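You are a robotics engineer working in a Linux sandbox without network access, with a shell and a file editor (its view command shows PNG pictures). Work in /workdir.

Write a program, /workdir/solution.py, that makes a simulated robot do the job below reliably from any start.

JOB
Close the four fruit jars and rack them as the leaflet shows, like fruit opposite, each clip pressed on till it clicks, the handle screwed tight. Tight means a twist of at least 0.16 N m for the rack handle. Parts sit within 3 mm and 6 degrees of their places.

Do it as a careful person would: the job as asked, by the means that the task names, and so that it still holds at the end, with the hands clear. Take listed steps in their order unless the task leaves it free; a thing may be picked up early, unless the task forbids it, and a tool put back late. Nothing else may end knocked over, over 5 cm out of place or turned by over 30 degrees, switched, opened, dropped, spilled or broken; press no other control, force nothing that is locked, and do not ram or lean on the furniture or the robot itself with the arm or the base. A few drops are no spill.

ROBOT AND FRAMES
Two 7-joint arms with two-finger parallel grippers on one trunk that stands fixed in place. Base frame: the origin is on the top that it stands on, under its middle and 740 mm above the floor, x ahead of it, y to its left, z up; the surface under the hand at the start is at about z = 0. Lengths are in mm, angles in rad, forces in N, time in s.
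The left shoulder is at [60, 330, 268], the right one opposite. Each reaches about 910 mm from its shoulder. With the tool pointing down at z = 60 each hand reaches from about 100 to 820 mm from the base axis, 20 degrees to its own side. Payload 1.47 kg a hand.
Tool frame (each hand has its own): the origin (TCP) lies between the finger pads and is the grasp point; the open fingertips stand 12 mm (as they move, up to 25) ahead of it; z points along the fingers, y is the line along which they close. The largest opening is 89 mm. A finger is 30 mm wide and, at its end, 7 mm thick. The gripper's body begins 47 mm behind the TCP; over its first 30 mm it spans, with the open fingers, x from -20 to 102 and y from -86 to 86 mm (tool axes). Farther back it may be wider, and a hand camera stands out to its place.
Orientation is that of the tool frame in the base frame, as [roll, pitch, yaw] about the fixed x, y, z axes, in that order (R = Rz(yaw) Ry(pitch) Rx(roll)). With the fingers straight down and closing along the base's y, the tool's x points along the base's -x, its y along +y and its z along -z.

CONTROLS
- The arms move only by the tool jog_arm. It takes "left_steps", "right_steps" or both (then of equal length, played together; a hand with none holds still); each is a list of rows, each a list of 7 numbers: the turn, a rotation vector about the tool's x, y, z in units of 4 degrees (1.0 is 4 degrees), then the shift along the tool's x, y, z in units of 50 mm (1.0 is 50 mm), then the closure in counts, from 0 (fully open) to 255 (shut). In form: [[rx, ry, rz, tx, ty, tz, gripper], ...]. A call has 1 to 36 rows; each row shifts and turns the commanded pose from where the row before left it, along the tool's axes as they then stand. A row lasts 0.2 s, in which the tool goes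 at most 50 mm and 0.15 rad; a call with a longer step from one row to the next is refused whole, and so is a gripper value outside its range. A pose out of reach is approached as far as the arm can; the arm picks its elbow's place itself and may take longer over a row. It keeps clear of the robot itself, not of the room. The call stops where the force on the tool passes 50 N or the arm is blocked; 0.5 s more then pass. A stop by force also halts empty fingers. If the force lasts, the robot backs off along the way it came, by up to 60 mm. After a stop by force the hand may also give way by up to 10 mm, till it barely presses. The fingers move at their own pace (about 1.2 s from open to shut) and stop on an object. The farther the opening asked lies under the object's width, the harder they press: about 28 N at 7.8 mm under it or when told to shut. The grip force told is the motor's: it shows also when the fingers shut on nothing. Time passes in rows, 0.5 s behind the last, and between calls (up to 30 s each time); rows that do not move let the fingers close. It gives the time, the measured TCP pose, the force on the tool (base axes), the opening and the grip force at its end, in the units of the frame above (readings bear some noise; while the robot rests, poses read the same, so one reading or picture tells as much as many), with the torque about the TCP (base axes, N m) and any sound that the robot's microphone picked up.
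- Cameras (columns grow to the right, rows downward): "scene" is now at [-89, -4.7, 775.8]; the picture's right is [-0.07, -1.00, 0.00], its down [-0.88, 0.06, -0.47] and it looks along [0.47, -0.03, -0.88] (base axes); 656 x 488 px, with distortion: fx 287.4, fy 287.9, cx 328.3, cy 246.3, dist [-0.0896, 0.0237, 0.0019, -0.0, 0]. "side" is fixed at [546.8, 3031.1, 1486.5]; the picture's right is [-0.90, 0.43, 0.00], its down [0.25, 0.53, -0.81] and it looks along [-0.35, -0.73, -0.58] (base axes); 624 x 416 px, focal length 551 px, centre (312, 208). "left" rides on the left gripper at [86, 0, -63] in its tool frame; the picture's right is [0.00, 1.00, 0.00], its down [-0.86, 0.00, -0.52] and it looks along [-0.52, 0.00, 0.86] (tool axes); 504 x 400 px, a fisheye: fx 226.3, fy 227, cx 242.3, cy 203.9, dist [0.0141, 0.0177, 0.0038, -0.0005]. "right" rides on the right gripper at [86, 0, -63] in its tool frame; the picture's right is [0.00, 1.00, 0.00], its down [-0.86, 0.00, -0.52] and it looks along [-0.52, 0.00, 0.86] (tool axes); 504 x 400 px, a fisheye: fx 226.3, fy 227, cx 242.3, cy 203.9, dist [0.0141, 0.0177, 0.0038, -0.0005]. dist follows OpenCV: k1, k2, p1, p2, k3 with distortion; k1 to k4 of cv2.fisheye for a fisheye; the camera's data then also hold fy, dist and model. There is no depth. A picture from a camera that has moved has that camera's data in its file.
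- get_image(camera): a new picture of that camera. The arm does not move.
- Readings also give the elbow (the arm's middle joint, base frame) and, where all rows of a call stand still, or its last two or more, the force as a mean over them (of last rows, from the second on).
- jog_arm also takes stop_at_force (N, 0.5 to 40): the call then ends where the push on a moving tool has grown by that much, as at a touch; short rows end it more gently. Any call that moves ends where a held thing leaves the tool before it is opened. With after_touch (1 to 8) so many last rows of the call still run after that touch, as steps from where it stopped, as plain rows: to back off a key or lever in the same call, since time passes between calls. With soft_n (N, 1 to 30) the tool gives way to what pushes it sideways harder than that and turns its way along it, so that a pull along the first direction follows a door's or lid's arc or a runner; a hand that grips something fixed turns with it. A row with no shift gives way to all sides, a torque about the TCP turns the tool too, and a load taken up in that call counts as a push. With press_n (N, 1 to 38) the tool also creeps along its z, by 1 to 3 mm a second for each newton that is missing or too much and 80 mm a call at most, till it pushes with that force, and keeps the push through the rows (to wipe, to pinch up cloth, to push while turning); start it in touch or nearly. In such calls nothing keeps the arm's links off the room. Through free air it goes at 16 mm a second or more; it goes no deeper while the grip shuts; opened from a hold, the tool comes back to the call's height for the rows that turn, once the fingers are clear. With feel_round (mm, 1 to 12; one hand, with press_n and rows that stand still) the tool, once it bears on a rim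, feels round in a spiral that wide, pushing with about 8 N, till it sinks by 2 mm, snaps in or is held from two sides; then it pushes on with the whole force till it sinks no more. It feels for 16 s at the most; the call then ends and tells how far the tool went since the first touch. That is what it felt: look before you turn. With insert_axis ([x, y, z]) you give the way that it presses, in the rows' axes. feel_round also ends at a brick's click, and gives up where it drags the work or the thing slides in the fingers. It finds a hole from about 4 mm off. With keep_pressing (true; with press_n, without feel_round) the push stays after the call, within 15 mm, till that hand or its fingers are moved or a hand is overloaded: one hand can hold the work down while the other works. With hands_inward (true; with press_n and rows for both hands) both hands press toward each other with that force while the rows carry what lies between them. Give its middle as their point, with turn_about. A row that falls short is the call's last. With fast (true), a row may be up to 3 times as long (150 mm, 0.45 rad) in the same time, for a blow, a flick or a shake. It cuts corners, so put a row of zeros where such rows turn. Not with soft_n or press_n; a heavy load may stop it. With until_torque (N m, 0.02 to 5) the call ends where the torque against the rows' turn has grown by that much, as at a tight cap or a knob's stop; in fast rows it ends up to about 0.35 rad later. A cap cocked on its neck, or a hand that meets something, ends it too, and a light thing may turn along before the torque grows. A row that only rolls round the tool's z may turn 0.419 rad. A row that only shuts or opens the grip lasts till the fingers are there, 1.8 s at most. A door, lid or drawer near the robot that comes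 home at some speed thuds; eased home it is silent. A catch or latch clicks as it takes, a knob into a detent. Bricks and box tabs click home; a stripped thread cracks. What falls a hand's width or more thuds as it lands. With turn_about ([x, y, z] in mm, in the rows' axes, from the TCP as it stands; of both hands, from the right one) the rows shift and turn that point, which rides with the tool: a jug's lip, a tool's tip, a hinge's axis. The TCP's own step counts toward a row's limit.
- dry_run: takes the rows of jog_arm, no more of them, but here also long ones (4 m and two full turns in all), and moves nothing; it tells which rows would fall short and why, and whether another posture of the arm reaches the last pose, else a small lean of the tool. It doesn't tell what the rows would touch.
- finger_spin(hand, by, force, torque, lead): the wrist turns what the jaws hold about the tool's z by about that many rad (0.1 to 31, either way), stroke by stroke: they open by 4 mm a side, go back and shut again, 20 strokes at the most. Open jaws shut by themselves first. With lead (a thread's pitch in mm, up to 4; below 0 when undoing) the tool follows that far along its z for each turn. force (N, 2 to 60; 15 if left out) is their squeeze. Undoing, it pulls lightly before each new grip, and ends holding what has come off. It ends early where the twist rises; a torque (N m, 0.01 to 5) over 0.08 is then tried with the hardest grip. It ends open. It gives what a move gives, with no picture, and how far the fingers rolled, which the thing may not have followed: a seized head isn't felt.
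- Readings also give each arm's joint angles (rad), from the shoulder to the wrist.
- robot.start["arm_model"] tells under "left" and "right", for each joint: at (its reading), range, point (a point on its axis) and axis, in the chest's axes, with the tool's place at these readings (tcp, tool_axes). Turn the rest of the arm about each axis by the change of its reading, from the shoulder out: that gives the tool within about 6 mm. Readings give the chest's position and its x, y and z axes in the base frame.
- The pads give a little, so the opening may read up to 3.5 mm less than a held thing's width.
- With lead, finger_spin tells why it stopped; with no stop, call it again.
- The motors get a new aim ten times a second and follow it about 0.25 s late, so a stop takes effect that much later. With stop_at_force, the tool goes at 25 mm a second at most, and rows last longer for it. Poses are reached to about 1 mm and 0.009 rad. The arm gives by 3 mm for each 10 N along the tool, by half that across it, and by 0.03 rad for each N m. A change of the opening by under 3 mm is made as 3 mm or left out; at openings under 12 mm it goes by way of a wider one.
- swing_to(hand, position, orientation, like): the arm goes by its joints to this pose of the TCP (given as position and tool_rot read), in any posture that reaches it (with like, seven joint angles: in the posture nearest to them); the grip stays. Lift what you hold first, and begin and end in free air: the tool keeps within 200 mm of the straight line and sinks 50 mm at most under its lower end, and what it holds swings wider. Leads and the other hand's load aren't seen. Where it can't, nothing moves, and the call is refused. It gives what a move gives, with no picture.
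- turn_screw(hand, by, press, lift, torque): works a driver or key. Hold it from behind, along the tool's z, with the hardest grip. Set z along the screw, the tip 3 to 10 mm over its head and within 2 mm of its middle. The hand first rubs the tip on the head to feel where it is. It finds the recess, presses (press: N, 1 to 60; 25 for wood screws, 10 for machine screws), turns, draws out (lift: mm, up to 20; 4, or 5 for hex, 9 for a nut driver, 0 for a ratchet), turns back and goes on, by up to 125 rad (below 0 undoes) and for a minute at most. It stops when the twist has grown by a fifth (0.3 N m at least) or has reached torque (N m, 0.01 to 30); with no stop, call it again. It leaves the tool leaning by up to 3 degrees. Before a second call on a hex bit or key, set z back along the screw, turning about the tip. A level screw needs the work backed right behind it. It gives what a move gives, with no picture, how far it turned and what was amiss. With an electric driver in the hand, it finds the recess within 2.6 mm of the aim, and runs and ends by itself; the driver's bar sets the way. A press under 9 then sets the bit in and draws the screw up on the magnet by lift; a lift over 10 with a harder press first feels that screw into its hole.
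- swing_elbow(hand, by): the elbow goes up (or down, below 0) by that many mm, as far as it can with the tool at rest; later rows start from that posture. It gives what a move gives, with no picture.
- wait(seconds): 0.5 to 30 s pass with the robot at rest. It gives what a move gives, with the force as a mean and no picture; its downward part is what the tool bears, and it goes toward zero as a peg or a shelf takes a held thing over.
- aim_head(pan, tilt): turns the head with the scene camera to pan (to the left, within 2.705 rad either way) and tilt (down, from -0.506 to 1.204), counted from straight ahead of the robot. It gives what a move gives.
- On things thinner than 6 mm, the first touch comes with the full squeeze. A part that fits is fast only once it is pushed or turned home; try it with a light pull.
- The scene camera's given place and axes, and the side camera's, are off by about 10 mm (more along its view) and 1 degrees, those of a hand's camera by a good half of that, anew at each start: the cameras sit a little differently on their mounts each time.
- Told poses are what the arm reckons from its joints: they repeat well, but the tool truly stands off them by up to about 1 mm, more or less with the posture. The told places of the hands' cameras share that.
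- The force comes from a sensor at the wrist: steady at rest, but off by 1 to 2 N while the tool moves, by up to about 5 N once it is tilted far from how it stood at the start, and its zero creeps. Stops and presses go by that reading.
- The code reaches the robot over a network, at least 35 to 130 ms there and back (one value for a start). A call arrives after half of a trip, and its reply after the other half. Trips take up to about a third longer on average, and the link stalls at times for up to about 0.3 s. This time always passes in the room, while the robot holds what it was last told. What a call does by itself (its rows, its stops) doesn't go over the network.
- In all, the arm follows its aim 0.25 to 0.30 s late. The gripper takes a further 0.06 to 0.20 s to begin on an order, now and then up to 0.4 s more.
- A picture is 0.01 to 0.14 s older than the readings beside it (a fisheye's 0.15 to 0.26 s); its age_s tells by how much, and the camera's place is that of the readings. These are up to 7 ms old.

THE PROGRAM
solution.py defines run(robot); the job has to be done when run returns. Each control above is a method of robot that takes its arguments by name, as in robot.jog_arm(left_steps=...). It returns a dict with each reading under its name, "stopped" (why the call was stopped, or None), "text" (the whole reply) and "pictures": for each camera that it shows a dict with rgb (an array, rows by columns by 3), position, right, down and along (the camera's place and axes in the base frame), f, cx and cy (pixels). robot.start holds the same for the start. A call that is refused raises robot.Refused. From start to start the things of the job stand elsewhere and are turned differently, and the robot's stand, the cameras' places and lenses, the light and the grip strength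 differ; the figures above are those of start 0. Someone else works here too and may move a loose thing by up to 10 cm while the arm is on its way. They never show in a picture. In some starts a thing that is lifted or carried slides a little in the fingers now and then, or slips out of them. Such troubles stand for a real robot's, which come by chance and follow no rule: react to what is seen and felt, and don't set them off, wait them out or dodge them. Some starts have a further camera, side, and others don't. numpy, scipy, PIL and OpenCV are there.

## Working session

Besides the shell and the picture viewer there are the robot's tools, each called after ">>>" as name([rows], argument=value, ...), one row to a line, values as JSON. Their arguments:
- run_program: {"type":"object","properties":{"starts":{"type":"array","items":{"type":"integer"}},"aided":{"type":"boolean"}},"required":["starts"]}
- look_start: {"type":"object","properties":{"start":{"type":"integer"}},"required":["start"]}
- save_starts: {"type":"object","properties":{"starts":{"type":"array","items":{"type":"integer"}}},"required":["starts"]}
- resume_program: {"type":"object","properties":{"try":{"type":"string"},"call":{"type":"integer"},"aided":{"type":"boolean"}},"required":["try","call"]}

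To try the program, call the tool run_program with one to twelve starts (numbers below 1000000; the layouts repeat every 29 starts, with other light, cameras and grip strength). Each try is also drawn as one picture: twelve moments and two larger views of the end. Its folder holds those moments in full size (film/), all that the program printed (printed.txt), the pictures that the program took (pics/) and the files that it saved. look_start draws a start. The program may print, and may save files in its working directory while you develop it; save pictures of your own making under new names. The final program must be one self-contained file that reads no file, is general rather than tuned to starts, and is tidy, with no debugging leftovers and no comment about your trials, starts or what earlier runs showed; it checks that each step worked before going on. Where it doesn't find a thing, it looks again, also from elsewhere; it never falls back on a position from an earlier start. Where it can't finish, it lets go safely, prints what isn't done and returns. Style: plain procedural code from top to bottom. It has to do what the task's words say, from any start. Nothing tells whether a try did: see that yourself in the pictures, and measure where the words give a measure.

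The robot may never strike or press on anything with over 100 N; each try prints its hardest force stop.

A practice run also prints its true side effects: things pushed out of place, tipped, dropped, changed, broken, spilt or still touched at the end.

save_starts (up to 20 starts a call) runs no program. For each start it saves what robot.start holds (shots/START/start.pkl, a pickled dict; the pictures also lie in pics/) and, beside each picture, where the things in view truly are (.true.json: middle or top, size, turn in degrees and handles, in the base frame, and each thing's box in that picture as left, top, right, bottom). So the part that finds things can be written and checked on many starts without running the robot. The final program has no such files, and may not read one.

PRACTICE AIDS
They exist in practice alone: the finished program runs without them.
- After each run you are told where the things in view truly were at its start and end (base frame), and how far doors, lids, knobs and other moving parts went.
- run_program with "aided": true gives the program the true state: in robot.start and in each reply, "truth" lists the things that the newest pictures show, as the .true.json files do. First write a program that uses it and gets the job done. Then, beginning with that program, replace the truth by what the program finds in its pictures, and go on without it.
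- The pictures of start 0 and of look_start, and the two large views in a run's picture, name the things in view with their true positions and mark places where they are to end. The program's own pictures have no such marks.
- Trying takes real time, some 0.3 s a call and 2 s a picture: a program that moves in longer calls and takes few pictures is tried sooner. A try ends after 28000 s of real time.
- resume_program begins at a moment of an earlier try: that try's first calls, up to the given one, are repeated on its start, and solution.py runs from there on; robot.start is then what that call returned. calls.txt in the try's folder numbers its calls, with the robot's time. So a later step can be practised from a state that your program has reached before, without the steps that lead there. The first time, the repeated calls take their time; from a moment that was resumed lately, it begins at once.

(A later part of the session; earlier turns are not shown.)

```bash
cd /workdir; cat src/p1_motion.py
```

```text
"""Close four fruit jars and rack them: jars, rings, lids, clips, then the handle.

Lengths are in mm and forces in N. A pose is a pair (position, rotation matrix).
"""
import cv2
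import numpy as np
from scipy import ndimage
from scipy.optimize import least_squares
from scipy.spatial.transform import Rotation

HANDS = ("left", "right")
UP = np.array([0.0, 0.0, 1.0])
DOWN = np.diag([-1.0, 1.0, -1.0])
OPEN = 88.8
CAMERA_AT = np.array([86.0, 0.0, -63.0])
SIGHT_LINE = np.array([-0.342, 0.0, 0.9397])  # from the camera, clear of the fingers
LENS_EDGE = 0.47  # cosine of the widest angle at which a hand's camera is of use
MAST = np.array([(20 - 0.15 * z, 0, z, 55) for z in range(10, 850, 70)], float)
BASES = np.array([(60, y, z, 68) for y in (-330, 330) for z in range(10, 200, 45)], float)
TRUNK = np.r_[MAST, BASES]
WALL_GAP = 18.0  # the wall stands at least this far off the bench's edge
STAND_DEPTH = 195.0  # from the leaflets' feet to the bench's back edge
LEAFLET_LEAN, LEAFLET_TOP = np.radians(20), 325.0
FIXED_POSTS = np.array([(60, 330, 66, 12), (60, 330, 52, 190), (60, -330, 66, 12), (60, -330, 52, 190),
                        (0, 0, 60, 200)], float)
CLUTTER_AREA, CELL = ((-60, 760), (-850, 750)), 6.0
HANDLE_LENGTH = 134.6  # from its foot to the middle of its bar
CLIP_LEG = 28.5  # from its feet to its top plate
HOVER = 85.0  # how far above its work a hand stops to look
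WITHDRAW = 40.0  # how far open fingers draw back from a part, along their own line

SOCKETS = np.array([(44, 44, 8), (-44, 44, 8), (-44, -44, 8), (44, -44, 8)], float)
HOLES = np.array([s + (x, y, 0) for s in SOCKETS for x, y in ((0, 0), (14, 0), (0, 14), (-14, 0), (0, -14))])
JARS = ("cherry", "plum")
LAYERS = (JARS * 2, ("ring",) * 4, ("lid",) * 4, ("clip",) * 4)  # what goes onto the four sockets, in this order
SEATS = {"cherry": 8, "plum": 8, "ring": 68.5, "lid": 71, "clip": 58}  # the height of a racked part's underside
RESTS = {**SEATS, "ring": 77, "clip": 59.4, "handle": 21.8}  # where that is when the part first bears on something
LEDGES = {"cherry": 11, "plum": 11, "lid": 6.3, "handle": 7.2}  # how much higher it rests beside its place
HEIGHTS = {"cherry": 69, "plum": 69, "ring": 3, "lid": 14, "clip": 42}
STUD_TOP = 28.6

state = {}  # the robot, its last reading, and per hand: model, aim, opening, load, camera
world = {}  # what has been seen: walls, obstacles, the rack and the parts


class Trouble(Exception):
    """A step did not work out; the caller may look again and retry."""


class Missing(Exception):
    """A part is not at its place or not in the fingers; it has to be looked for."""


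def miss(kind, place, reason):
    state["missing"] = (kind, place)
    raise Missing(f"the {kind} {reason}")


# ---------------------------------------------------------------- geometry

def turn(axis, degrees):
    return Rotation.from_rotvec(np.asarray(axis, float) * np.radians(degrees)).as_matrix()


def unit(v):
    return v / (np.linalg.norm(v, axis=-1, keepdims=True) + 1e-12)


def heading(degrees):
    return np.array([np.cos(np.radians(degrees)), np.sin(np.radians(degrees)), 0.0])


def bearing(v):
    return float(np.degrees(np.arctan2(v[1], v[0])))


def at_height(p, z):
    return np.array([p[0], p[1], z], float)


def apart(p, q):
    return float(np.hypot(p[0] - q[0], p[1] - q[1]))


def angle_between(r0, r1):
    return float(np.degrees(Rotation.from_matrix(r0.T @ r1).magnitude()))


def tip_reach(width):
    """How far the fingertips stand ahead of the TCP at this opening."""
    return float(np.interp(width, [0, 6, 16, 26, 37, 47, 58, 68, 78, 89],
                           [23.9, 24.3, 24.8, 24.6, 23.9, 23.0, 21.2, 18.8, 15.8, 11.8]))


# ---------------------------------------------------------------- kinematics

def load_arm(start, hand):
    model = start["arm_model"][hand]
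    chest = np.array(start["chest position"])
    axes = unit(np.array(model["axis"]))
    cross = np.array([np.cross(np.eye(3), axis) for axis in axes])
    return {"at": np.array(model["at"]), "range": np.array(model["range"]), "axes": axes,
            "points": np.array(model["point"]) + chest, "cross": cross, "cross2": cross @ cross,
            "tcp": np.array(model["tcp"]) + chest, "side": float(np.sign(axes[0, 2])),
            "tool": Rotation.from_matrix(np.array(model["tool_axes"]).T).as_matrix()}


def forward(hand, q):
    """Tool positions, tool rotations, joint points and joint axes for rows of joint angles."""
    arm = state[hand]["arm"]
    change = (np.atleast_2d(q) - arm["at"])[:, :, None, None]
    n = len(change)
    rot, shift = np.tile(np.eye(3), (n, 1, 1)), np.zeros((n, 3))
    points, axes = np.empty((n, 7, 3)), np.empty((n, 7, 3))
    for j in range(7):
        points[:, j] = rot @ arm["points"][j] + shift
        axes[:, j] = rot @ arm["axes"][j]
        rot = rot @ (np.eye(3) + np.sin(change[:, j]) * arm["cross"][j]
                     + (1 - np.cos(change[:, j])) * arm["cross2"][j])
        shift = points[:, j] - rot @ arm["points"][j]
    return rot @ arm["tcp"] + shift, rot @ arm["tool"], points, axes


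def inverse(hand, p, r, q, steps=25):
    """Joint angles for the poses (p, r) from the guesses q; the third joint keeps its guess."""
    q = np.array(np.atleast_2d(q), float)
    for _ in range(steps):
        now_p, now_r, points, axes = forward(hand, q)
        twist = Rotation.from_matrix(r @ now_r.transpose(0, 2, 1)).as_rotvec()
        error = np.concatenate([(p - now_p) / 300, twist], 1)
        jac = np.concatenate([np.cross(axes, now_p[:, None] - points) / 300, axes], 2)
        jac[:, 2] = 0
        gram = jac.transpose(0, 2, 1) @ jac + 3e-4 * np.eye(6)
        step = (jac @ np.linalg.solve(gram, error[..., None]))[..., 0]
        q += step * np.minimum(1, 0.5 / (np.abs(step).max(1, keepdims=True) + 1e-9))
    q[:, ::2] = (q[:, ::2] + np.pi) % (2 * np.pi) - np.pi
    return q, (np.abs(error).max(1) < 2e-3) & (limit_margin(hand, q) > 0.1)


def limit_margin(hand, q):
    limits = state[hand]["arm"]["range"]
    return np.minimum(q - limits[:, 0], limits[:, 1] - q).min(-1)


def postures(hand, p, r):
    """Elbow-up postures for the poses (p, r): their joint angles and the pose each belongs to."""
    arm = state[hand]["arm"]
    wrist = p - 250 * r[:, :, 2] - arm["points"][0]
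    facing = arm["side"] * np.arctan2(wrist[:, 1], wrist[:, 0])
    styles = [(0.0, 0.0)] + [(s * swivel, s * roll) for s in (1, -1)
                             for swivel, roll in ((0, 1.6), (0.5, 0), (1.0, 0), (0.8, -2.8), (1.3, -2.6))]
    guesses = np.array([[a - 0.8 * swivel, -0.2, swivel, 2.0, roll, 1.0 if abs(roll) < 2 else -0.8, 0.0]
                        for a in facing for swivel, roll in styles])
    index = np.repeat(np.arange(len(p)), len(styles))
    _, now_r, _, axes = forward(hand, guesses)
    twist = Rotation.from_matrix(r[index] @ now_r.transpose(0, 2, 1)).as_rotvec()
    guesses[:, 6] = (twist * axes[:, 6]).sum(1)
    q, good = inverse(hand, p[index], r[index], guesses)
    good &= (q[:, 3] > 0.55) & (np.abs(q[:, 0]) < 2.5)
    return q[good], index[good]


def awkwardness(hand, q):
    """A cost that is small for plain postures away from the joints' ends and full stretch."""
    return (0.5 * np.abs(q[:, 2]) + 0.3 * np.abs(q[:, 4]) + 4 * np.maximum(0, 0.45 - limit_margin(hand, q))
            + 2 * np.maximum(0, 1.0 - q[:, 3]) + np.maximum(0, 0.3 - q[:, 5]))


# ---------------------------------------------------------------- clearance

def hand_balls(width):
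    """The gripper and its camera as balls (x, y, z, radius) in the tool frame."""
    tip, y = tip_reach(width), width / 2
    balls = [(0, 0, -150, 42), (0, 0, -112, 40), (86, 0, -72, 22), (48, 0, -92, 16), (0, 0, -67, 21),
             (-45, 0, -112, 18)]
    for s in (-1, 1):
        balls += [(x, s * (y + 3.5), tip - back, 4) for x in (-11, 0, 11) for back in (4, 13)]
        balls += [(x, s * (y + 6), tip - 28, 7) for x in (-8, 8)]
        balls += [(0, s * (y + 10), tip - 46, 15), (0, s * (44 + y / 2), -62, 20), (0, s * 30, -80, 26)]
    return np.array(balls, float)


def place_balls(balls, p, r):
    centres = p[:, None] + np.einsum("nij,kj->nki", r, balls[:, :3])
    return centres, balls[:, 3]


def arm_balls(hand, q):
    """The arm's links as balls, from the shoulder to the wrist, and the tool poses."""
    p, r, points, axes = forward(hand, q)
    side = state[hand]["arm"]["side"]
    shoulder, elbow, wrist, flange = points[:, 1], points[:, 3], points[:, 5], points[:, 6]
    upper, fore, z = axes[:, 2] * side, axes[:, 4] * side, r[:, :, 2]
    a2, a4, a6 = axes[:, 1] * side, axes[:, 3] * side, axes[:, 5] * side
    root = wrist - 342.5 * fore
    balls = [(shoulder, 56), (shoulder + 85 * a2, 56), (shoulder + 85 * a2 + 80 * upper, 56),
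             (shoulder + 25 * a2 + 135 * upper, 56), (shoulder + 190 * upper, 50),
             (shoulder + 250 * upper, 54), (elbow, 56), (elbow - 85 * a4, 56),
             (root + 70 * fore - 75 * a4, 56), (root + 120 * fore - 10 * a4, 54), (root + 180 * fore, 46),
             (root + 235 * fore, 44), (root + 285 * fore - 60 * a6, 34), (wrist - 60 * a6, 42), (wrist, 48),
             (flange - 125 * z, 40), (flange - 90 * z, 47), (flange - 45 * z, 44)]
    return np.stack([c for c, _ in balls], 1), np.array([size for _, size in balls], float), p, r


def gap_to_room(centres, radii, skip=()):
    """Per row, the least gap from the balls to the walls, the leaflets, the clutter and the parts."""
    parts = [part for part in world["parts"] if not any(part is skipped for skipped in skip)]
    cells = (centres - (CLUTTER_AREA[0][0], CLUTTER_AREA[1][0], 0)) / CELL
    gap = ndimage.map_coordinates(world["clutter"], cells.transpose(2, 0, 1), order=1, mode="nearest")
    for planes in world["solids"] + [planes for part in parts for planes in solids_of(part)]:
        gap = np.minimum(gap, (centres @ planes[:, :3].T - planes[:, 3]).max(-1))
    for posts in [FIXED_POSTS[:2], FIXED_POSTS[2:4], FIXED_POSTS[4:]] + [np.array(posts_of(part)) for part in parts]:
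        extent = np.ptp(posts[:, :2], axis=0).max() + posts[:, 2].max()
        near = ((np.abs(centres[..., :2] - posts[0, :2]).max(-1) < extent + radii + 40)
                & (centres[..., 2] < posts[:, 3].max() + radii + 40))
        points = centres[near][:, None]
        side = np.hypot(points[..., 0] - posts[:, 0], points[..., 1] - posts[:, 1]) - posts[:, 2]
        above = points[..., 2] - posts[:, 3]
        outside = np.hypot(np.maximum(side, 0), np.maximum(above, 0))
        gap[near] = np.minimum(gap[near], (outside + np.minimum(np.maximum(side, above), 0)).min(1))
    return np.minimum((gap - radii).min(1), 40)


def gap_between(centres, radii, others, other_radii):
    distance = np.linalg.norm(centres[:, :, None] - others[..., None, :, :], axis=-1)
    return (distance - radii[:, None] - other_radii).min((1, 2))


def bench_gap(p, r, width):
    """How high the gripper, bar its fingers, stays above the bench."""
    centres, radii = place_balls(hand_balls(width), p, r)
    return (centres[:, :, 2] - radii)[:, radii > 10].min(1)


def hand_gap(p, r, width, skip=()):
    return np.minimum(gap_to_room(*place_balls(hand_balls(width), p, r), skip), bench_gap(p, r, width))


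def arm_gap(hand, q):
    """The gap of the arm's links to the room, and of arm and gripper to the rest of the robot."""
    centres, radii, p, r = arm_balls(hand, q)
    gap = np.minimum(gap_to_room(centres[:, 2:], radii[2:]), (centres[:, 4:, 2] - radii[4:]).min(1)) - 8
    balls = hand_balls(OPEN)
    grip, grip_radii = place_balls(balls[balls[:, 3] > 10], p, r)
    whole, whole_radii = np.concatenate([centres[:, 2:], grip], 1), np.r_[radii[2:], grip_radii]
    gap = np.minimum(gap, gap_between(whole[:, 10:], whole_radii[10:], centres[:, :5], radii[:5]) - 25)
    gap = np.minimum(gap, gap_between(whole[:, 8:], whole_radii[8:], BASES[:, :3], BASES[:, 3]) - 12)
    gap = np.minimum(gap, gap_between(grip, grip_radii, centres[:, 5:12], radii[5:12]))
    for refused in state[hand]["refused"]:
        gap = np.minimum(gap, 200 * np.abs((q - refused) * (1, 1, 1, 1, 0.6, 0.6, 0.4)).max(1) - 30)
    links, link_radii, other_p, other_r = arm_balls(other(hand), state[other(hand)]["rest"])
    fingers, finger_radii = place_balls(balls[balls[:, 3] > 10], other_p, other_r)
    rest = np.concatenate([links[0], fingers[0], MAST[2:, :3]])
    return np.minimum(gap, gap_between(whole, whole_radii, rest, np.r_[link_radii, finger_radii, MAST[2:, 3] - 30]) - 28)


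def travel_gaps(hand, q):
    """Per posture, the gaps of gripper and load to the room and the bench, the arm's gap, and one for tipping."""
    p, r, _, _ = forward(hand, q)
    load = state[hand]["load"]
    balls = hand_balls(reading(hand, "grip_width"))
    balls = np.concatenate([balls[balls[:, 3] > 5], [[0, 0, 12, 16]]] + ([load["balls"]] if load else []))
    centres, radii = place_balls(balls, p, r)
    upright = r[:, 2] @ load["rot"][:, 2] if load and load["level"] else np.ones(len(q))
    return np.c_[gap_to_room(centres, radii), (centres[:, :, 2] - radii).min(1) - 50, arm_gap(hand, q),
                 (upright - np.cos(np.radians(11))) * 3000]


# ---------------------------------------------------------------- moving

def command(name, **arguments):
    try:
        reply = getattr(state["robot"], name)(**arguments)
    except state["robot"].Refused as refusal:
        raise Trouble(f"{name} was refused: {refusal}") from None
    if "left_position" in reply:
        state["reading"] = reply
    if reply.get("heard"):
        state["heard"] = True
    if "left the tool" in (reply.get("stopped") or "") and state[state["working"]]["load"]:
        lose_load(state["working"])
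    return reply


def lose_load(hand):
    load, (p, r) = state[hand]["load"], pose(hand)
    state[hand]["load"] = None
    miss(load["kind"], p + r @ load["at"], "has slipped out of the fingers")


def reading(hand, name):
    return state["reading"][f"{hand}_{name}"]


def joints(hand):
    return np.array(reading(hand, "joint angles"))


def pose(hand):
    return np.array(reading(hand, "position")), Rotation.from_euler("xyz", reading(hand, "tool_rot")).as_matrix()


def counts(width):
    return float(np.clip(255 * (1 - width / OPEN), 0, 255))


def grip(hand, width):
    """Drive the fingers to this opening (0: the hardest grip) and return the opening they reach."""
    state[hand]["opening"] = width
    reply = command("jog_arm", **{f"{hand}_steps": [[0, 0, 0, 0, 0, 0, counts(width)]]})
    if reply["stopped"]:
        state[hand]["aim"] = pose(hand)
    return reading(hand, "grip_width")


def rows_to(hand, p, r, step):
    """The rows that take the tool from where it is aimed to the pose (p, r) on a straight line."""
    p0, r0 = state[hand]["aim"]
    twist = Rotation.from_matrix(r0.T @ r).as_rotvec()
    n = int(np.clip(np.ceil(max(np.linalg.norm(p - p0) / step, np.linalg.norm(twist) / 0.1)), 1, 36))
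    return [[*(np.degrees(twist / n) / 4).tolist(),
             *((p - p0) @ r0 @ Rotation.from_rotvec(twist * i / n).as_matrix() / n / 50).tolist(),
             counts(state[hand]["opening"])] for i in range(n)]


def glide(hand, p, r=None, step=25.0, **options):
    """Move the tool on a straight line; returns the reply, whose "stopped" tells of a touch."""
    r = state[hand]["aim"][1] if r is None else r
    reply = command("jog_arm", **{f"{hand}_steps": rows_to(hand, p, r, step)}, **options)
    short = "out of reach" in reply["text"]
    state[hand]["aim"] = pose(hand) if reply["stopped"] or short else (np.array(p, float), r)
    if short and np.linalg.norm(pose(hand)[0] - p) > 3 and not reply["stopped"]:
        raise Trouble("the arm falls short")
    return reply


def check_reach(hand, p, r):
    if "fall short" in command("dry_run", **{f"{hand}_steps": rows_to(hand, p, r, 10.0)})["text"]:
        raise Trouble("the arm would fall short")


def settle(hand, p, r, point=0 * UP):
    """Go with care to a nearby pose, exact at a point of the tool; tells whether the way there was free."""
    if glide(hand, p, r, step=8.0, stop_at_force=8)["stopped"]:
        return False
    for _ in range(2):
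        error = p - pose(hand)[0] + (r - pose(hand)[1]) @ point
        if np.linalg.norm(error) > 0.4:
            glide(hand, state[hand]["aim"][0] + error)
    return True


def shift(hand, way, **options):
    return glide(hand, state[hand]["aim"][0] + way, **options)


def feel(hand, way, force):
    """Move slowly, stopping at a touch of about that force; tells whether there was one."""
    return bool(shift(hand, way, step=2.0, stop_at_force=force)["stopped"])


def line_of(q0, q1):
    return np.linspace(q0, q1, int(np.abs(q1 - q0).max() / 0.07) + 3)


def free_legs(hand, legs, floors, wanted):
    """Which straight legs in joint space keep the wanted distance; near tight ends less is asked."""
    if not legs:
        return np.zeros(0, bool)
    lines = [line_of(a, b) for a, b in legs]
    q = np.concatenate(lines)
    for end, gaps in floors:
        wanted = np.minimum(wanted, gaps - 2 + 25 * np.abs(q - end)[:, :6].max(1, keepdims=True))
    bad = (travel_gaps(hand, q) < wanted).any(1)
    return np.array([not part.any() for part in np.split(bad, np.cumsum([len(line) for line in lines])[:-1])])


def waypoints(hand, starts, ends, spread, random):
    """Postures scattered about and above the lines from some of the starts to some of the ends."""
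    first, last = (random.choice(postures, 60) for postures in (starts, ends))
    share = random.uniform(0, 1, (60, 7))
    share[:30] = share[:30, :1].round()
    via = first + share * (last - first)
    p, r, _, _ = forward(hand, via)
    p += random.normal(0, 150 * spread, p.shape) + UP * random.uniform(np.where(p[:, 2:] > 400, -150, 20), 200)
    load = state[hand]["load"]
    if load and load["level"]:
        r = np.array([turn(UP, bearing(x)) @ load["rot"].T for x in r @ load["rot"][:, 0]])
    via[:, 2] += random.normal(0, spread, 60)
    via, good = inverse(hand, p, r, via, 15)
    return via[good]


def find_route(hand, goal):
    """Postures that lead to the goal: straight, else along two trees of paths grown from either end."""
    start, random = joints(hand), np.random.default_rng(0)
    floors = list(zip((start, goal), travel_gaps(hand, np.array([start, goal]))))
    if free_legs(hand, [(start, goal)], floors, 22.0)[0]:
        return [goal]
    trees = [[[start]], [[goal]]]
    tips = lambda paths: np.array([path[-1] for path in paths])
    for spread, wanted in ((0.15, 22), (0.4, 22), (0.8, 22), (0.4, 15), (0.6, 15), (0.3, 9), (0.6, 9), (0.8, 9)):
        via = waypoints(hand, *map(tips, trees), spread, random)
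        via = via[travel_gaps(hand, via).min(1) > wanted] if len(via) else via
        for paths in trees:
            grown = [paths[k] + [v] for v in via for k in np.argsort(np.abs(tips(paths) - v).sum(1))[:2]]
            free = free_legs(hand, [path[-2:] for path in grown], floors, wanted)
            paths += list({path[-1].tobytes(): path for path, ok in zip(grown, free) if ok}.values())
        routes = sorted(((a, b) for a in trees[0] for b in trees[1]), key=lambda pair: (
            2 * np.abs(pair[0][-1] - pair[1][-1]).sum() + np.abs(np.diff(pair[0] + pair[1][::-1], axis=0)).sum()))[:60]
        for (a, b), free in zip(routes, free_legs(hand, [(a[-1], b[-1]) for a, b in routes], floors, wanted)):
            if free:
                return (a + b[::-1][np.array_equal(a[-1], b[-1]):])[1:]
    raise Trouble("no clear way for the arm")


def travel(hand, goal, p, r):
    """Swing the arm through free air into the posture goal, which holds the tool at (p, r)."""
    stops = [joints(hand)]
    for q in find_route(hand, goal):
        line = line_of(stops[-1], q)
        places, turns, points, _ = forward(hand, line)
        paces = [np.linalg.norm(np.diff(track, axis=0), axis=1).sum() / most for track, most in (
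            (places, 190), (points[:, 5], 150), (turns[:, :, 2], 0.55), (line[:, :6], 0.9), (line[:, 6:], 1.6))]
        stops += list(np.linspace(stops[-1], q, int(max(paces)) + 2)[1:])
    places, turns, _, _ = forward(hand, np.array(stops))
    places[-1], turns[-1] = p, r
    for q, place, rot in list(zip(stops, places, turns))[1:]:
        try:
            reply = command("swing_to", hand=hand, position=place.tolist(), like=q.tolist(),
                            orientation=Rotation.from_matrix(rot).as_euler("xyz").tolist())
        except Trouble:
            state[hand]["refused"] = state[hand]["refused"][-7:] + [q]
            raise
        state[hand]["aim"] = pose(hand) if reply["stopped"] else (place, rot)
        if reply["stopped"]:
            raise Trouble(reply["stopped"])


def rank_poses(hand, options, skip=(), least=1.0, most=40):
    """Sort out the options that the arm can take up; the best come first.

    An option holds the working pose "p", "r", the way "back" from it to where the hand hovers,
    the fingers' "opening" and a "cost". Those returned also hold the hovering posture "q", and
    a cost raised by tight gaps and awkward postures.
    """
    if not options:
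        return []
    p, r, back, opening = (np.array([o[key] for o in options]) for key in ("p", "r", "back", "opening"))
    away, gap = -WITHDRAW * r[:, :, 2], np.zeros(len(options))
    for width in set(opening):
        same = opening == width
        gap[same] = np.min([hand_gap((p + way)[same], r[same], width, skip)
                            for way in (0 * back, 0.15 * back, 0.5 * back, back, away)], 0)
    cost = np.array([o["cost"] for o in options]) + 12 / (np.maximum(gap, 0) + 2)
    order = [i for i in np.argsort(cost) if gap[i] >= least]
    ranked = []
    for first in range(0, min(len(order), 6 * most), most):
        chosen = np.array(order[first:first + most])
        low, index = postures(hand, p[chosen], r[chosen])
        if not len(low):
            continue
        index = chosen[index]
        high, good = inverse(hand, p[index] + back[index], r[index], low, 12)
        drawn, clear = inverse(hand, p[index] + away[index], r[index], low, 8)
        room = np.min([arm_gap(hand, q) for q in (low, high, drawn)], 0)
        total = (cost[index] + np.maximum(awkwardness(hand, low), awkwardness(hand, high))
                 + 10 / (np.maximum(room, 0) + 5) + 0.06 * np.abs(high - joints(hand)).sum(1))
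        good &= clear & (room > 0) & (np.abs(high - low).max(1) < 1.0)
        ranked += [{**options[index[k]], "q": high[k], "cost": total[k], "number": index[k], "skip": skip}
                   for k in np.flatnonzero(good)]
        if len({o["number"] for o in ranked}) >= 6:
            break
    return sorted(ranked, key=lambda o: o["cost"])


def hover_at(hand, ranked, what):
    """Travel to the hovering pose of the first option that works, and return that option."""
    reason = "out of reach"
    for option in ranked[:6]:
        try:
            travel(hand, option["q"], option["p"] + option["back"], option["r"])
            return option
        except Trouble as trouble:
            reason = str(trouble)
    raise Trouble(f"can't get to {what}: {reason}")
```

```bash
cd /workdir; cat src/p2_camera.py src/p3_room.py; cat dev.py; cat log.py; cat sm.sh
```

```text
# ---------------------------------------------------------------- cameras

def camera_pose(view, offset=None):
    """Where the camera of a view truly was, given how it sits on its mount."""
    offset = state[view["hand"]]["mount"] if offset is None else offset
    return view["place"] + view["axes"] @ offset[:3], view["axes"] @ Rotation.from_rotvec(offset[3:]).as_matrix()


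def project(view, points, offset=None):
    """The pixels at which a fisheye view shows these points."""
    eye, axes = camera_pose(view, offset)
    local = (points - eye) @ axes
    across = np.hypot(local[..., 0], local[..., 1]) + 1e-9
    angle = np.arctan2(across, local[..., 2])
    radius = angle * np.polyval([*view["dist"][::-1], 1], np.minimum(angle, 1.4) ** 2)
    return local[..., :2] * (radius / across)[..., None] * view["focal"] + view["centre"]


def pixel_rays(view):
    """For each pixel of a view, the direction it looks in, in the camera's axes."""
    rows, columns = view["rgb"].shape[:2]
    flat = (np.dstack(np.meshgrid(np.arange(columns), np.arange(rows))) - view["centre"]) / view["focal"]
    radius = np.linalg.norm(flat, axis=-1) + 1e-9
    angle = radius
    for _ in range(6):
        angle = radius / np.polyval([*view["dist"][::-1], 1], angle ** 2)
    return np.dstack([flat * (np.sin(angle) / radius)[..., None], np.cos(angle)]).astype(np.float32)


def covered(view, centres, radii):
    """The pixels of a view that these balls cover."""
    eye, axes = camera_pose(view)
    local = (centres - eye) @ axes
    distance = np.linalg.norm(local, axis=1)
    outside = distance > radii + 5
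    limit = np.sqrt(1 - (radii[outside] / distance[outside]) ** 2).astype(np.float32)
    rays = state[view["hand"]]["rays"][::2, ::2]
    mask = (rays @ unit(local[outside]).T.astype(np.float32) > limit).any(-1)
    return cv2.resize(mask.astype(np.uint8), view["rgb"].shape[1::-1], interpolation=cv2.INTER_NEAREST) > 0


def make_view(hand, picture):
    """A hand camera's picture as brightness and two hues, blank where the robot itself is in it."""
    axes = Rotation.from_matrix(np.array([picture[key] for key in ("right", "down", "along")]).T).as_matrix()
    p, r = pose(hand)
    view = {"hand": hand, "rgb": picture["rgb"], "place": p + r @ CAMERA_AT, "axes": axes, "pose": (p, r),
            "focal": np.array([picture["f"], picture["fy"]]), "centre": np.array([picture["cx"], picture["cy"]]),
            "dist": np.array(picture["dist"])}
    if "rays" not in state[hand]:
        state[hand]["rays"] = pixel_rays(view)
    red, green, blue = np.log(picture["rgb"].astype(np.float32) + 6).transpose(2, 0, 1)
    view["colour"] = np.dstack([(red + green + blue) / 3, red - green, green - blue])
    hidden = covered(view, *arms_cover(hand)) | (state[hand]["rays"][..., 2] < LENS_EDGE)
    view["colour"][hidden] = np.nan
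    if "wood" not in state[hand]:
        state[hand]["wood"] = wood_colour(view)
    view["colour"] -= state[hand]["wood"]
    handle_in_front = cv2.dilate((bar_blue(view) > 0.4).astype(np.uint8), np.ones((13, 13))) > 0
    hidden |= covered(view, TRUNK[:, :3], TRUNK[:, 3]) & ~handle_in_front
    view["colour"][hidden] = np.nan
    fringe = cv2.dilate(hidden.astype(np.uint8), np.ones((25, 25))) > 0
    black = cv2.morphologyEx((view["colour"][..., 0] < -1.0).astype(np.uint8), cv2.MORPH_OPEN, np.ones((3, 3)))
    black &= (np.abs(cv2.blur(red - blue, (5, 5))) < 0.3) & fringe
    if not state[hand]["mount"].any():
        view["colour"][cv2.dilate(black, np.ones((5, 5))) > 0] = np.nan
    return view


def arms_cover(looking):
    """Both arms as balls that cover them in the looking hand's view."""
    parts = []
    for hand in HANDS:
        links, radii, p, r = arm_balls(hand, joints(hand))
        balls = hand_balls(reading(hand, "grip_width"))
        if hand == looking:
            p, r = (part[None] for part in pose(hand))
            balls = finger_cover(reading(hand, "grip_width"))
        else:
            balls[:, 3] += 12
        parts += [np.c_[links[0], radii + 6][:12 if hand == looking else None],
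                  np.c_[place_balls(balls, p, r)[0][0], balls[:, 3]]]
    balls = np.concatenate(parts)
    return balls[:, :3], balls[:, 3]


def finger_cover(width):
    """Balls in the tool frame that hide the hand's own fingers and body from its camera."""
    tip, y = tip_reach(width), width / 2
    balls = [(0, side, -70, 36) for side in (-40, -20, 0, 20, 40)]
    for s in (-1, 1):
        balls += [(x, s * (y + 4 + back / 12), tip - back, 5.5 + back / 12)
                  for x in (-12, -6, 0, 6, 12) for back in range(3, 40, 5)]
        balls += [(x, s * (y + 12), tip - 48, 15) for x in (-8, 8)]
        balls += [(x, s * (y * (1 - k / 6) + 12 + 14 * k), tip - 48 - 9 * k, 15) for x in (-8, 8) for k in (1, 2, 3)]
    return np.array(balls, float)


def wood_colour(view):
    """The commonest colour of the bench in front of the robot, which other colours are told against."""
    colours = sample(view, bench_grid((50, 550), (-480, 400), 5)).reshape(-1, 3)
    colours = colours[np.isfinite(colours[:, 0])]
    middle = np.median(colours[colours[:, 2] > np.median(colours[:, 2]) - 0.05], 0)
    for _ in range(5):
        middle = np.median(colours[np.abs(colours - middle)[:, 1:].max(1) < 0.1], 0)
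    return middle


def take_view(hand):
    return make_view(hand, command("get_image", camera=hand)["pictures"][hand])


def sample(view, points, image=None):
    """What a view (or an image made from it) shows at these points; NaN where it shows nothing."""
    image = view["colour"] if image is None else image
    pixels = project(view, points).reshape(-1, 2).astype(np.float32)
    padded = np.resize(pixels, (len(pixels) // 1000 + 1, 1000, 2))
    values = cv2.remap(image, padded, None, cv2.INTER_LINEAR, borderValue=(np.nan,) * 4)
    return values.reshape(-1, *image.shape[2:])[:len(pixels)].reshape(points.shape[:-1] + image.shape[2:])


def bench_grid(xs, ys, step, z=0.0):
    x, y = np.meshgrid(np.arange(*xs, step), np.arange(*ys, step), indexing="ij")
    return np.dstack([x, y, np.full(x.shape, float(z))])


def ramp(values, zero, one):
    return np.clip((values - zero) / (one - zero), 0, 1)


def mean_seen(values, axis=-1, least=0.4):
    """The mean of what is not NaN; it fades where less than that share was seen."""
    seen = np.isfinite(values)
    return np.where(seen, values, 0).sum(axis) / np.maximum(seen.sum(axis), least * values.shape[axis])


def best_fit(score, start, reach, step, rounds=3):
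    """The parameters near start that score highest, and their score: a wide grid, then finer ones."""
    best, reach, step = np.array(start, float), np.array(reach, float), np.array(step, float)
    for _ in range(rounds + 1):
        ranges = [np.arange(-(a // b), a // b + 1) * b for a, b in zip(reach, step)]
        tries = best + np.stack(np.meshgrid(*ranges, indexing="ij"), -1).reshape(-1, len(best))
        scores = np.concatenate([score(part) for part in np.array_split(tries, len(tries) // 1500 + 1)])
        best = tries[scores.argmax()]
        reach, step = np.where(reach > 0, step * 0.81, 0), step * 0.4
    return best, float(scores.max())


def laid_out(points, poses):
    """A thing's points (x, y, z) for each of the poses (x, y, yaw in degrees)."""
    cos, sin = (f(np.radians(poses[:, 2:3])) for f in (np.cos, np.sin))
    x = poses[:, :1] + cos * points[:, 0] - sin * points[:, 1]
    y = poses[:, 1:2] + sin * points[:, 0] + cos * points[:, 1]
    return np.stack([x, y, np.broadcast_to(points[:, 2], x.shape)], -1)


def circle(radius, z, count=48):
    angles = np.arange(count) * 2 * np.pi / count
    return np.c_[radius * np.cos(angles), radius * np.sin(angles), np.full(count, float(z))]


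# ---------------------------------------------------------------- the room

def find_edge(views, outward, offsets, stretch):
    """The straight line where the wood ends, going outward: its normal, its offset and its clearness."""
    offsets, found = np.arange(*offsets, 3.0), []
    for angle in np.arange(-6, 6.1, 1.0):
        normal = heading(outward + angle)
        points = offsets[:, None, None] * normal + np.arange(*stretch, 8.0)[:, None] * np.cross(UP, normal)
        steps = []
        for view in views:
            colour = sample(view, points)
            wood = colour[..., 2] + 0.2 * np.minimum(colour[..., 0], 0.1)
            steps.append(np.clip(wood[:-4] - wood[4:], -0.1, 0.2) * (colour[:-4, :, 2] > -0.15))
        steps = np.concatenate(steps, 1)
        score = ndimage.gaussian_filter1d(np.nansum(steps, 1) / (np.isfinite(steps).sum(1) + 25), 1)
        found.append((normal, offsets[score.argmax() + 2], score.max()))
    return max(found, key=lambda edge: edge[2])


def find_leaflets(views, normal, foot, start):
    """The stretches along the line of their feet, from start on, that the leaflets take up."""
    along = np.arange(start, 1000, 5.0)
    points = (foot + np.arange(6, 16, 3))[:, None, None] * normal + along[:, None] * np.cross(UP, normal)
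    _, red, yellow = np.concatenate([sample(view, points) for view in views]).transpose(2, 0, 1)
    paper = np.where(np.isnan(yellow), np.nan, yellow < np.minimum(red + 0.06, -0.17))
    paper = np.where(np.isfinite(paper).any(0), mean_seen(paper, 0, 1e-3), 1)
    labels, count = ndimage.label(ndimage.binary_closing(paper > 0.5, np.ones(8)))
    spans = [along[labels == k + 1] for k in range(count)]
    return [(span[0] - 3, span[-1] + 3) for span in spans if len(span) > 36]


def map_room(views):
    """Put the walls and the leaflets, which lean back on their stands, into the world."""
    side, edge, clear = find_edge(views, -90, (400, 950), (0, 700))
    if clear < 0.04:
        side, edge = heading(-90), 60 - min(pose("right")[0][1], -400)
    ahead, foot, clear = find_edge(views, 0, (420, 680), (-edge + 200, 500))
    world["solids"] = [np.array([[*-side, -edge - WALL_GAP]]), np.array([[*-ahead, -foot - STAND_DEPTH]])]
    world["bench"] = {"side": side, "edge": edge, "ahead": ahead, "foot": foot, "leaflets": []}
    left = np.cross(UP, ahead)
    face = UP * np.sin(LEAFLET_LEAN) - ahead * np.cos(LEAFLET_LEAN)
    for low, high in find_leaflets(views, ahead, foot, -edge) if clear > 0.04 else []:
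        world["bench"]["leaflets"].append((low, high))
        world["solids"].append(np.array([[*face, face @ ahead * (foot - 2)], [*left, high], [*-left, -low],
                                         [*UP, LEAFLET_TOP]]))


def on_bench(points, margin=0.0):
    """Whether these points lie over the open part of the bench, by that margin."""
    bench = world["bench"]
    depth, along = points @ bench["ahead"], points @ np.cross(UP, bench["ahead"])
    inside = (points @ bench["side"] < bench["edge"] - margin) & (depth < bench["foot"] + STAND_DEPTH - margin)
    inside &= points[..., 0] > -60 + margin
    for low, high in bench["leaflets"]:
        inside &= (depth < bench["foot"] - margin) | (along < low - margin) | (along > high + margin)
    return inside


def blank_leaflets(view):
    """Blank out the leaflets in a view, for their drawings look like the parts."""
    eye, axes = camera_pose(view)
    rays = state[view["hand"]]["rays"][::2, ::2] @ axes.T.astype(np.float32)
    back = world["solids"][1] * -1
    for planes in world["solids"][2:]:
        planes = np.concatenate([planes, back, [(*-UP, 0)]])
        speed = rays @ planes[:, :3].T
        when = (planes[:, 3] - planes[:, :3] @ eye) / (speed + 1e-9)
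        inside = np.where(speed < 0, when, 0).max(-1) < np.where(speed > 0, when, 1e9).min(-1)
        view["colour"][np.kron(inside, np.ones((2, 2), bool))[:view["rgb"].shape[0], :view["rgb"].shape[1]]] = np.nan
    return view


def mosaic(views, image_of, grid):
    """The mean of a feature over the views, at the points of a grid."""
    return mean_seen(np.array([sample(view, grid, image_of(view)) for view in views]), 0, 1e-3)


def peaks(score, grid, least, spacing):
    """The grid points at which the score peaks, with their scores, highest first."""
    size = int(spacing / (grid[1, 0, 0] - grid[0, 0, 0])) * 2 + 1
    found = np.argwhere((score == ndimage.maximum_filter(score, size)) & (score > least))
    return sorted(((grid[i, j], float(score[i, j])) for i, j in found), key=lambda peak: -peak[1])


def disc_mean(image, step, inner, outer):
    """For each cell of an image, the mean over a ring with these radii about it."""
    reach = np.arange(-(outer // step), outer // step + 1) * step
    radius = np.hypot(*np.meshgrid(reach, reach))
    kernel = ((radius >= inner) & (radius <= outer)).astype(np.float32)
    return cv2.filter2D(image.astype(np.float32), -1, kernel / kernel.sum(), borderType=cv2.BORDER_CONSTANT)


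# ---------------------------------------------------------------- the rack

def greyness(view):
    red, yellow = view["colour"][..., 1], view["colour"][..., 2]
    return np.minimum(ramp(yellow, -0.05, -0.25), np.minimum(ramp(red, 0.05, -0.05), ramp(red, -0.36, -0.28)))


def hole_darkness(view):
    light = view["colour"][..., 0]
    filled = np.nan_to_num(light, nan=-3)
    around = cv2.morphologyEx(cv2.GaussianBlur(filled, (0, 0), 1), cv2.MORPH_CLOSE, np.ones((15, 15)))
    return 1 - np.exp(np.minimum(light - around, 0))


def spot_rack(views):
    """Where the rack's grey plate roughly is, or None."""
    grid = bench_grid((0, 750), (-850, 650), 5, 6)
    grey = mosaic(views, greyness, grid) * on_bench(grid)
    found = peaks(disc_mean(grey, 5, 0, 95) - disc_mean(grey, 5, 105, 125), grid, 0.3, 100)
    return found[0][0] if found else None


def hole_score(view, holes):
    """A function that tells how well these holes in the rack's sockets fit a view for rows of (x, y, yaw)."""
    dark = hole_darkness(view)
    rims = np.concatenate([holes + step for step in circle(6.5, 0, 4) @ turn(UP, 45)])
    return lambda poses: (mean_seen(sample(view, laid_out(holes, poses), dark))
                          - mean_seen(sample(view, laid_out(rims, poses), dark)))


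def fit_holes(view, start, reach):
    """The empty rack's pose (x, y, yaw) in one view, and how well it fits."""
    return best_fit(hole_score(view, HOLES), start, reach, (2.5, 2.5, 2.5), 2)


def sockets():
    rack = world["rack"]
    return rack["at"] + SOCKETS @ turn(UP, rack["yaw"]).T


def hole_pixels(view, rack):
    """Which of the rack's holes a view shows clearly, and at which pixels."""
    dark, numbers, pixels = hole_darkness(view), [], []
    patch = bench_grid((-6, 6.1), (-6, 6.1), 0.5)
    patch = patch[np.linalg.norm(patch, axis=-1) <= 6]
    for number, hole in enumerate(laid_out(HOLES, rack[None])[0]):
        for _ in range(3):
            values = sample(view, hole + patch, dark)
            weights = np.clip(values / (values.max() + 1e-6) - 0.35, 0, 0.35)
            if not (values.max() > 0.25 and 0.12 < (weights > 0.15).mean() < 0.55):
                break
            step = weights @ patch / weights.sum()
            hole = hole + step
        else:
            if np.linalg.norm(step) < 0.25:
                numbers.append(number)
                pixels.append(project(view, hole))
    return numbers, np.array(pixels).reshape(-1, 2)


def fit_mount(views, rack):
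    """From several views of the empty rack: how the camera sits, the rack's pose, and the misfit."""
    hand, seen = views[0]["hand"], []
    for view in views:
        rough, score = fit_holes(view, rack, (20, 20, 8))
        if score > 0.1:
            seen.append((view, *hole_pixels(view, rough)))
    seen = [(view, numbers, pixels) for view, numbers, pixels in seen if len(numbers) >= 6]
    if len(seen) < 3:
        raise Trouble("the rack's holes don't show")

    def misfit(x):
        holes = laid_out(HOLES, x[None, 6:])[0]
        errors = [(project(view, holes[numbers], x[:6]) - pixels).ravel() for view, numbers, pixels in seen]
        return np.concatenate(errors + [x[:6] / [20, 20, 20, 0.03, 0.03, 0.03]])

    result = least_squares(misfit, np.r_[state[hand]["mount"], rack], loss="cauchy", f_scale=0.5, x_scale="jac")
    return result.x[:6], result.x[6:], float(np.median(np.abs(result.fun)))
# offline harness: exec(open('dev.py').read())
import glob,pickle,json,time,os,sys
for _f in sorted(glob.glob('/workdir/src/p*.py')): exec(compile(open(_f).read(),_f,'exec'))
def begin_off(st):
    state.clear(); world.clear(); state.update(robot=None,reading=st)
    for h in HANDS:
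        state[h]=dict(arm=load_arm(st,h),load=None,opening=88.8,mount=np.zeros(6),refused=[],parked=True,rest=joints(h)); state[h]['aim']=pose(h)
def truth(s):
    T={}
    for f in glob.glob(f'/workdir/shots/{s%29}/pics/*.true.json'):
        for t in json.load(open(f))['things']: T[(t['name'],tuple(t['centre']))]=t
    return list(T.values())
def start_of(s): return pickle.load(open(f'/workdir/shots/{s}/start.pkl','rb'))
def grid(ims,cols,out='/workdir/v/a.png'):
    ims=[np.dstack([i]*3) if i.ndim==2 else i for i in ims]
    h=max(i.shape[0] for i in ims)+2; w=max(i.shape[1] for i in ims)+2
    M=np.zeros((-(-len(ims)//cols)*h,cols*w,3),np.uint8)
    for k,i in enumerate(ims): M[k//cols*h:k//cols*h+i.shape[0],k%cols*w:k%cols*w+i.shape[1]]=i
    cv2.imwrite(out,M)
def u8(a,lo=0,hi=1): return np.nan_to_num(np.clip((a-lo)/(hi-lo),0,1)*255).astype(np.uint8)
def label(im,t):
    im=np.ascontiguousarray(im); cv2.putText(im,str(t),(3,13),0,0.45,(0,0,0),3); cv2.putText(im,str(t),(3,13),0,0.45,(0,255,255),1); return im
def top(a): return np.ascontiguousarray(a[::-1,::-1])
def load_log(d): return pickle.load(open(f'/workdir/runs/{d}/log.pkl','rb'))
def load_run(d,final=True,only=None):
    L=load_log(d); st=L['start']
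    if 'arm_model' not in st: st={**st,'arm_model':start_of(0)['arm_model']}
    begin_off(st); V=[]
    for h in HANDS:
        if 'arms' in L: state[h]['arm']=L['arms'][h]
        if L.get('wood',{}).get(h) is not None: state[h]['wood']=L['wood'][h]
    for n,e in enumerate(L['log']):
        if only and not only(n,e): continue
        state['reading']=e['reading']
        for h in HANDS: state[h]['mount']=L['mounts'][h] if final else e['mount']
        v=make_view(e['hand'],e['picture']); v.update(n=n,**{k:e.get(k) for k in('tag','reading','truth','load','parts','call')}); V.append(v)
    world.update(L['world']); return V
def at_view(v):
    state['reading']=v['reading']; state[v['hand']]['load']=v['load']; state['working']=v['hand']
    if v['parts']:
        import copy; world['parts']=copy.deepcopy(v['parts']); world['rack']=world['parts'][0]
NAMES={'cherry':'cherry jar','plum':'yellow plum jar','lid':'glass lid','ring':'rubber ring','clip':'spring clip','rack':'preserving rack'}
def nearest(T,kind,p): 
    return min((t for t in T if t['name']==NAMES[kind]),key=lambda t:np.linalg.norm(np.array(t['centre'])-p))
def tool_of(rd,h): return np.array(rd[h+'_position']),Rotation.from_euler('xyz',rd[h+'_tool_rot']).as_matrix()
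def rgbf(v):
    im=v['rgb'][:,:,::-1].astype(np.float32); im[np.isnan(v['colour'][...,0])]=np.nan; return im
def over(v,curves,cen,half=50,sc=4,gain=1.3,img=None):
    u=np.round(project(v,np.array(cen,float))).astype(int); x0,y0=u-half
    M=np.float32([[sc,0,-x0*sc+sc/2-.5],[0,sc,-y0*sc+sc/2-.5]])
    src=v['rgb'][:,:,::-1].copy() if img is None else np.dstack([img]*3)
    im=cv2.warpAffine(src,M,(int(2*half*sc),int(2*half*sc)),flags=cv2.INTER_CUBIC)
    im=np.clip(im*float(gain),0,255).astype(np.uint8)
    cols=[(0,255,255),(255,255,0),(255,0,255),(0,255,0),(0,0,255),(255,100,0)]
    for k,C in enumerate(curves):
        for q in project(v,np.array(C,float)).reshape(-1,2)@M[:,:2].T+M[:,2]: cv2.circle(im,tuple(np.round(q*4).astype(int)),4,cols[k%6],-1,cv2.LINE_AA,2)
    return im
def brief(x):
    if isinstance(x,dict): return '{'+' '.join(f"{brief(v)}" if k in('kind','at') else f"{k}={brief(v)}" for k,v in x.items() if k not in('balls','rot','r','q','back'))+'}'
    if isinstance(x,(bool,np.bool_,str)) or x is None: return str(x)
    if isinstance(x,(float,np.floating)): return f'{x:.2f}' if abs(x)<2 else f'{x:.1f}'
    if isinstance(x,(list,tuple,np.ndarray)): return '['+' '.join(brief(v) for v in x)+']'
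    return str(x)
def load_ck(d,k):
    L=load_log(d); c=pickle.loads(L['ck'][k]); state.clear(); world.clear(); state.update(c['state']); world.update(c['world'])
    state['reading']=[x['reading'] for x in L['calls'] if x['reading'].get('time')==c['time'] and 'left_position' in x['reading']][-1]; clear_clutter([]); [(state[h].setdefault('refused',[]),state[h].setdefault('parked',h!=state['working'])) for h in HANDS]; world.setdefault('attempted',None); return L


# ================= dev only
import pickle as _pk, time as _tm, inspect as _in, os as _os, copy as _cp
_LOG=[]; _CALLS=[]; _CK=[]; _REF=[]
def _tag(): return '/'.join([f.function for f in _in.stack()[2:14] if f.function not in('w','run','<module>','persist','assemble','_run_code','run_path','_run_module_code','_run_module_as_main')][::-1])
_mk=make_view
def make_view(hand,picture):
    v=_mk(hand,picture); v['n']=len(_LOG)
    _LOG.append(dict(hand=hand,picture=picture,reading={k:x for k,x in state['reading'].items() if k not in('pictures','text','truth')},mount=state[hand]['mount'].copy(),
        tag=_tag(),truth=state.get('truth'),load=_cp.deepcopy(state[hand]['load']),parts=_cp.deepcopy(world.get('parts')),call=len(_CALLS)))
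    return v
_cmd=command
def command(name,**a):
    try: r=_cmd(name,**a)
    except Trouble as e:
        _REF.append(dict(name=name,args=a,tag=_tag(),reading={k:x for k,x in state['reading'].items() if k not in('pictures','text','truth')},text=str(e))); raise
    if name=='swing_to' and np.abs(joints(a['hand'])-a['like']).max()>0.1: print('   ~',r.get('time'),a['hand'],np.round(a['like'],2).tolist(),np.round(joints(a['hand']),2).tolist(),file=_OUT)
    if 'truth' in r: state['truth']=r['truth']
    h=state['working']
    _CALLS.append(dict(name=name,args=a if name=="swing_to" else None,text=r["text"] if "out of reach" in r["text"] else None,tag=_tag(),hand=h,reading={k:x for k,x in r.items() if k not in('pictures','text','truth')},truth=r.get('truth'),load=_cp.deepcopy(state[h]['load']) if h else None))
    if r.get('heard') or (r.get('stopped') and 'changed by as much' not in r['stopped']): print('   !',r.get('time'),_CALLS[-1]['tag'],r.get('heard'),(r.get('stopped') or '')[:110],file=_OUT)
    return r
def _b(x): return str(x).replace("'",'').replace('kind: ','').replace('at: ','').replace(',','').replace('score: ','s').replace('standing: ','')
def _r(x):
    if isinstance(x,dict): return {k:_r(v) for k,v in x.items() if k in('kind','at','yaw','standing','score','cost','gap','opening','size')}
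    if isinstance(x,np.ndarray): return np.round(x,1).tolist()
    if isinstance(x,(float,np.floating)): return round(float(x),2)
    if isinstance(x,(list,tuple)): return [_r(v) for v in x[:3]]
    return x
def _wrap(name,text):
    f=globals()[name]
    def w(*a,**k):
        t=_tm.process_time()
        try: out=f(*a,**k)
        except (Trouble,Missing) as e: print(f"{state['reading']['time']:.0f}",name,'TROUBLE',e,file=_OUT); raise
        print(f"{state['reading']['time']:.0f} v{len(_LOG)}",name,_b(text(a,out)),f'[{_tm.process_time()-t:.1f}s]',file=_OUT,flush=True); return out
    globals()[name]=w
_OUT=open('trace.txt','w')
_wrap('see_again',lambda a,o:(_r(a[1]),'->',_r(o)))
_wrap('plan_pick',lambda a,o:(a[0]['kind'],a[2],o and (o[0],_r(o[1][0]),'tilt',round(np.degrees(np.arccos(-o[1][0]['r'][2,2]))))))
_wrap('see_rack',lambda a,o:(o,_r(world['rack'])))
_wrap('touch_down',lambda a,o:(_r(a[1]),'high',_r(o)))
_wrap('fit_board',lambda a,o:_r(o))
_wrap('lies_on_jar',lambda a,o:(a[1],o,_r(fit_round(a[0],a[1],a[2],6)['at']-a[2])))
_wrap('centre_on_jar',lambda a,o:'')
_wrap('search_near',lambda a,o:(_r(a[1]),[_r(p) for p in parts_of(a[0])]))
_wrap('make_room',lambda a,o:_r(a[0]))
_wrap('spin',lambda a,o:(_r(a[1]),o,'Mz',reading(a[0],'moment')[2],'z',_r(pose(a[0])[0][2]),'F',reading(a[0],'force')))
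_wrap('pick',lambda a,o:(_r(state[a[0]]['load']),reading(a[0],'grip_width')))
_wrap('calibrate',lambda a,o:(a[0],len(o),np.round(state[a[0]]['mount'],3).tolist(),_r(world['rack'])))
_wrap('take_stock',lambda a,o:[_r(p) for p in world['parts']])
_wrap('note_clips',lambda a,o:[_r(p) for p in parts_of('clip')])
_wrap('press_home',lambda a,o:(max(c['reading'][a[0]+'_force'][2] for c in _CALLS[-3:]),_r(pose(a[0])[0])))
_wrap('screw_down',lambda a,o:(_r(o),reading(a[0],'moment')))
_ps=persist
def persist(step,*a):
    _CK.append(_pk.dumps(dict(time=state['reading']['time'],step=(step.__name__,a),state={k:({j:y for j,y in x.items() if j!='rays'} if k in HANDS else x) for k,x in state.items() if k not in('robot','reading','truth')},world={k:x for k,x in world.items() if k!='clutter'})))
    print(f"== ck{len(_CK)-1} {state['reading']['time']}",step.__name__,a,file=_OUT,flush=True)
    def traced(*b):
        try: return step(*b)
        except (Trouble,Missing) as e: print(f"{state['reading']['time']:.0f} RETRY",e,file=_OUT,flush=True); raise
        except Exception:
            import traceback; print('RETRY CRASH',traceback.format_exc()[-900:],file=_OUT,flush=True); raise
    return _ps(traced,*a)
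_run=run
def run(robot):
    t=_tm.time()
    try:
        if robot.start['time']>1:
            d,k=open('/workdir/resume.txt').read().split(); c=_pk.loads(_pk.load(open(f'/workdir/runs/{d}/log.pkl','rb'))['ck'][int(k)])
            state.update(c['state'],robot=robot,reading=robot.start); world.update(c['world']); clear_clutter([]); [(state[h].setdefault('refused',[]),state[h].setdefault('parked',h!=state['working'])) for h in HANDS]; world.setdefault('attempted',None); finish() if 'finish' in globals() else (assemble(),persist(stand_down))
        else: _run(robot)
    finally:
        print('real',round(_tm.time()-t),'cpu',round(_tm.process_time()),file=_OUT,flush=True)
        _pk.dump(dict(start={k:x for k,x in robot.start.items() if k!='pictures'},log=_LOG,calls=_CALLS,refused=_REF,ck=_CK,mounts={h:state[h]['mount'] for h in HANDS},arms={h:state[h]['arm'] for h in HANDS},wood={h:state[h].get('wood') for h in HANDS},world=world),open('log.pkl','wb'))
#!/bin/sh
# summary of a batch: sh sm.sh 036
for d in runs/$1_*; do echo "## ${d#runs/} $(grep -E '^== ' $d/trace.txt | tail -1 | cut -d' ' -f3)s $(grep '^real' $d/trace.txt) $(grep -h 'Not done' $d/printed.txt | head -1)"; grep -E 'RETRY|^   [!~]|Error' $d/trace.txt | grep -v ' snap' | sed 's/traced\///; s/; the commanded.*//' | cut -c1-${2:-130} | awk '{k=$0; sub(/^[0-9]+/,"",k); if(k!=p) print; p=k}' | head -${3:-8}; done
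```

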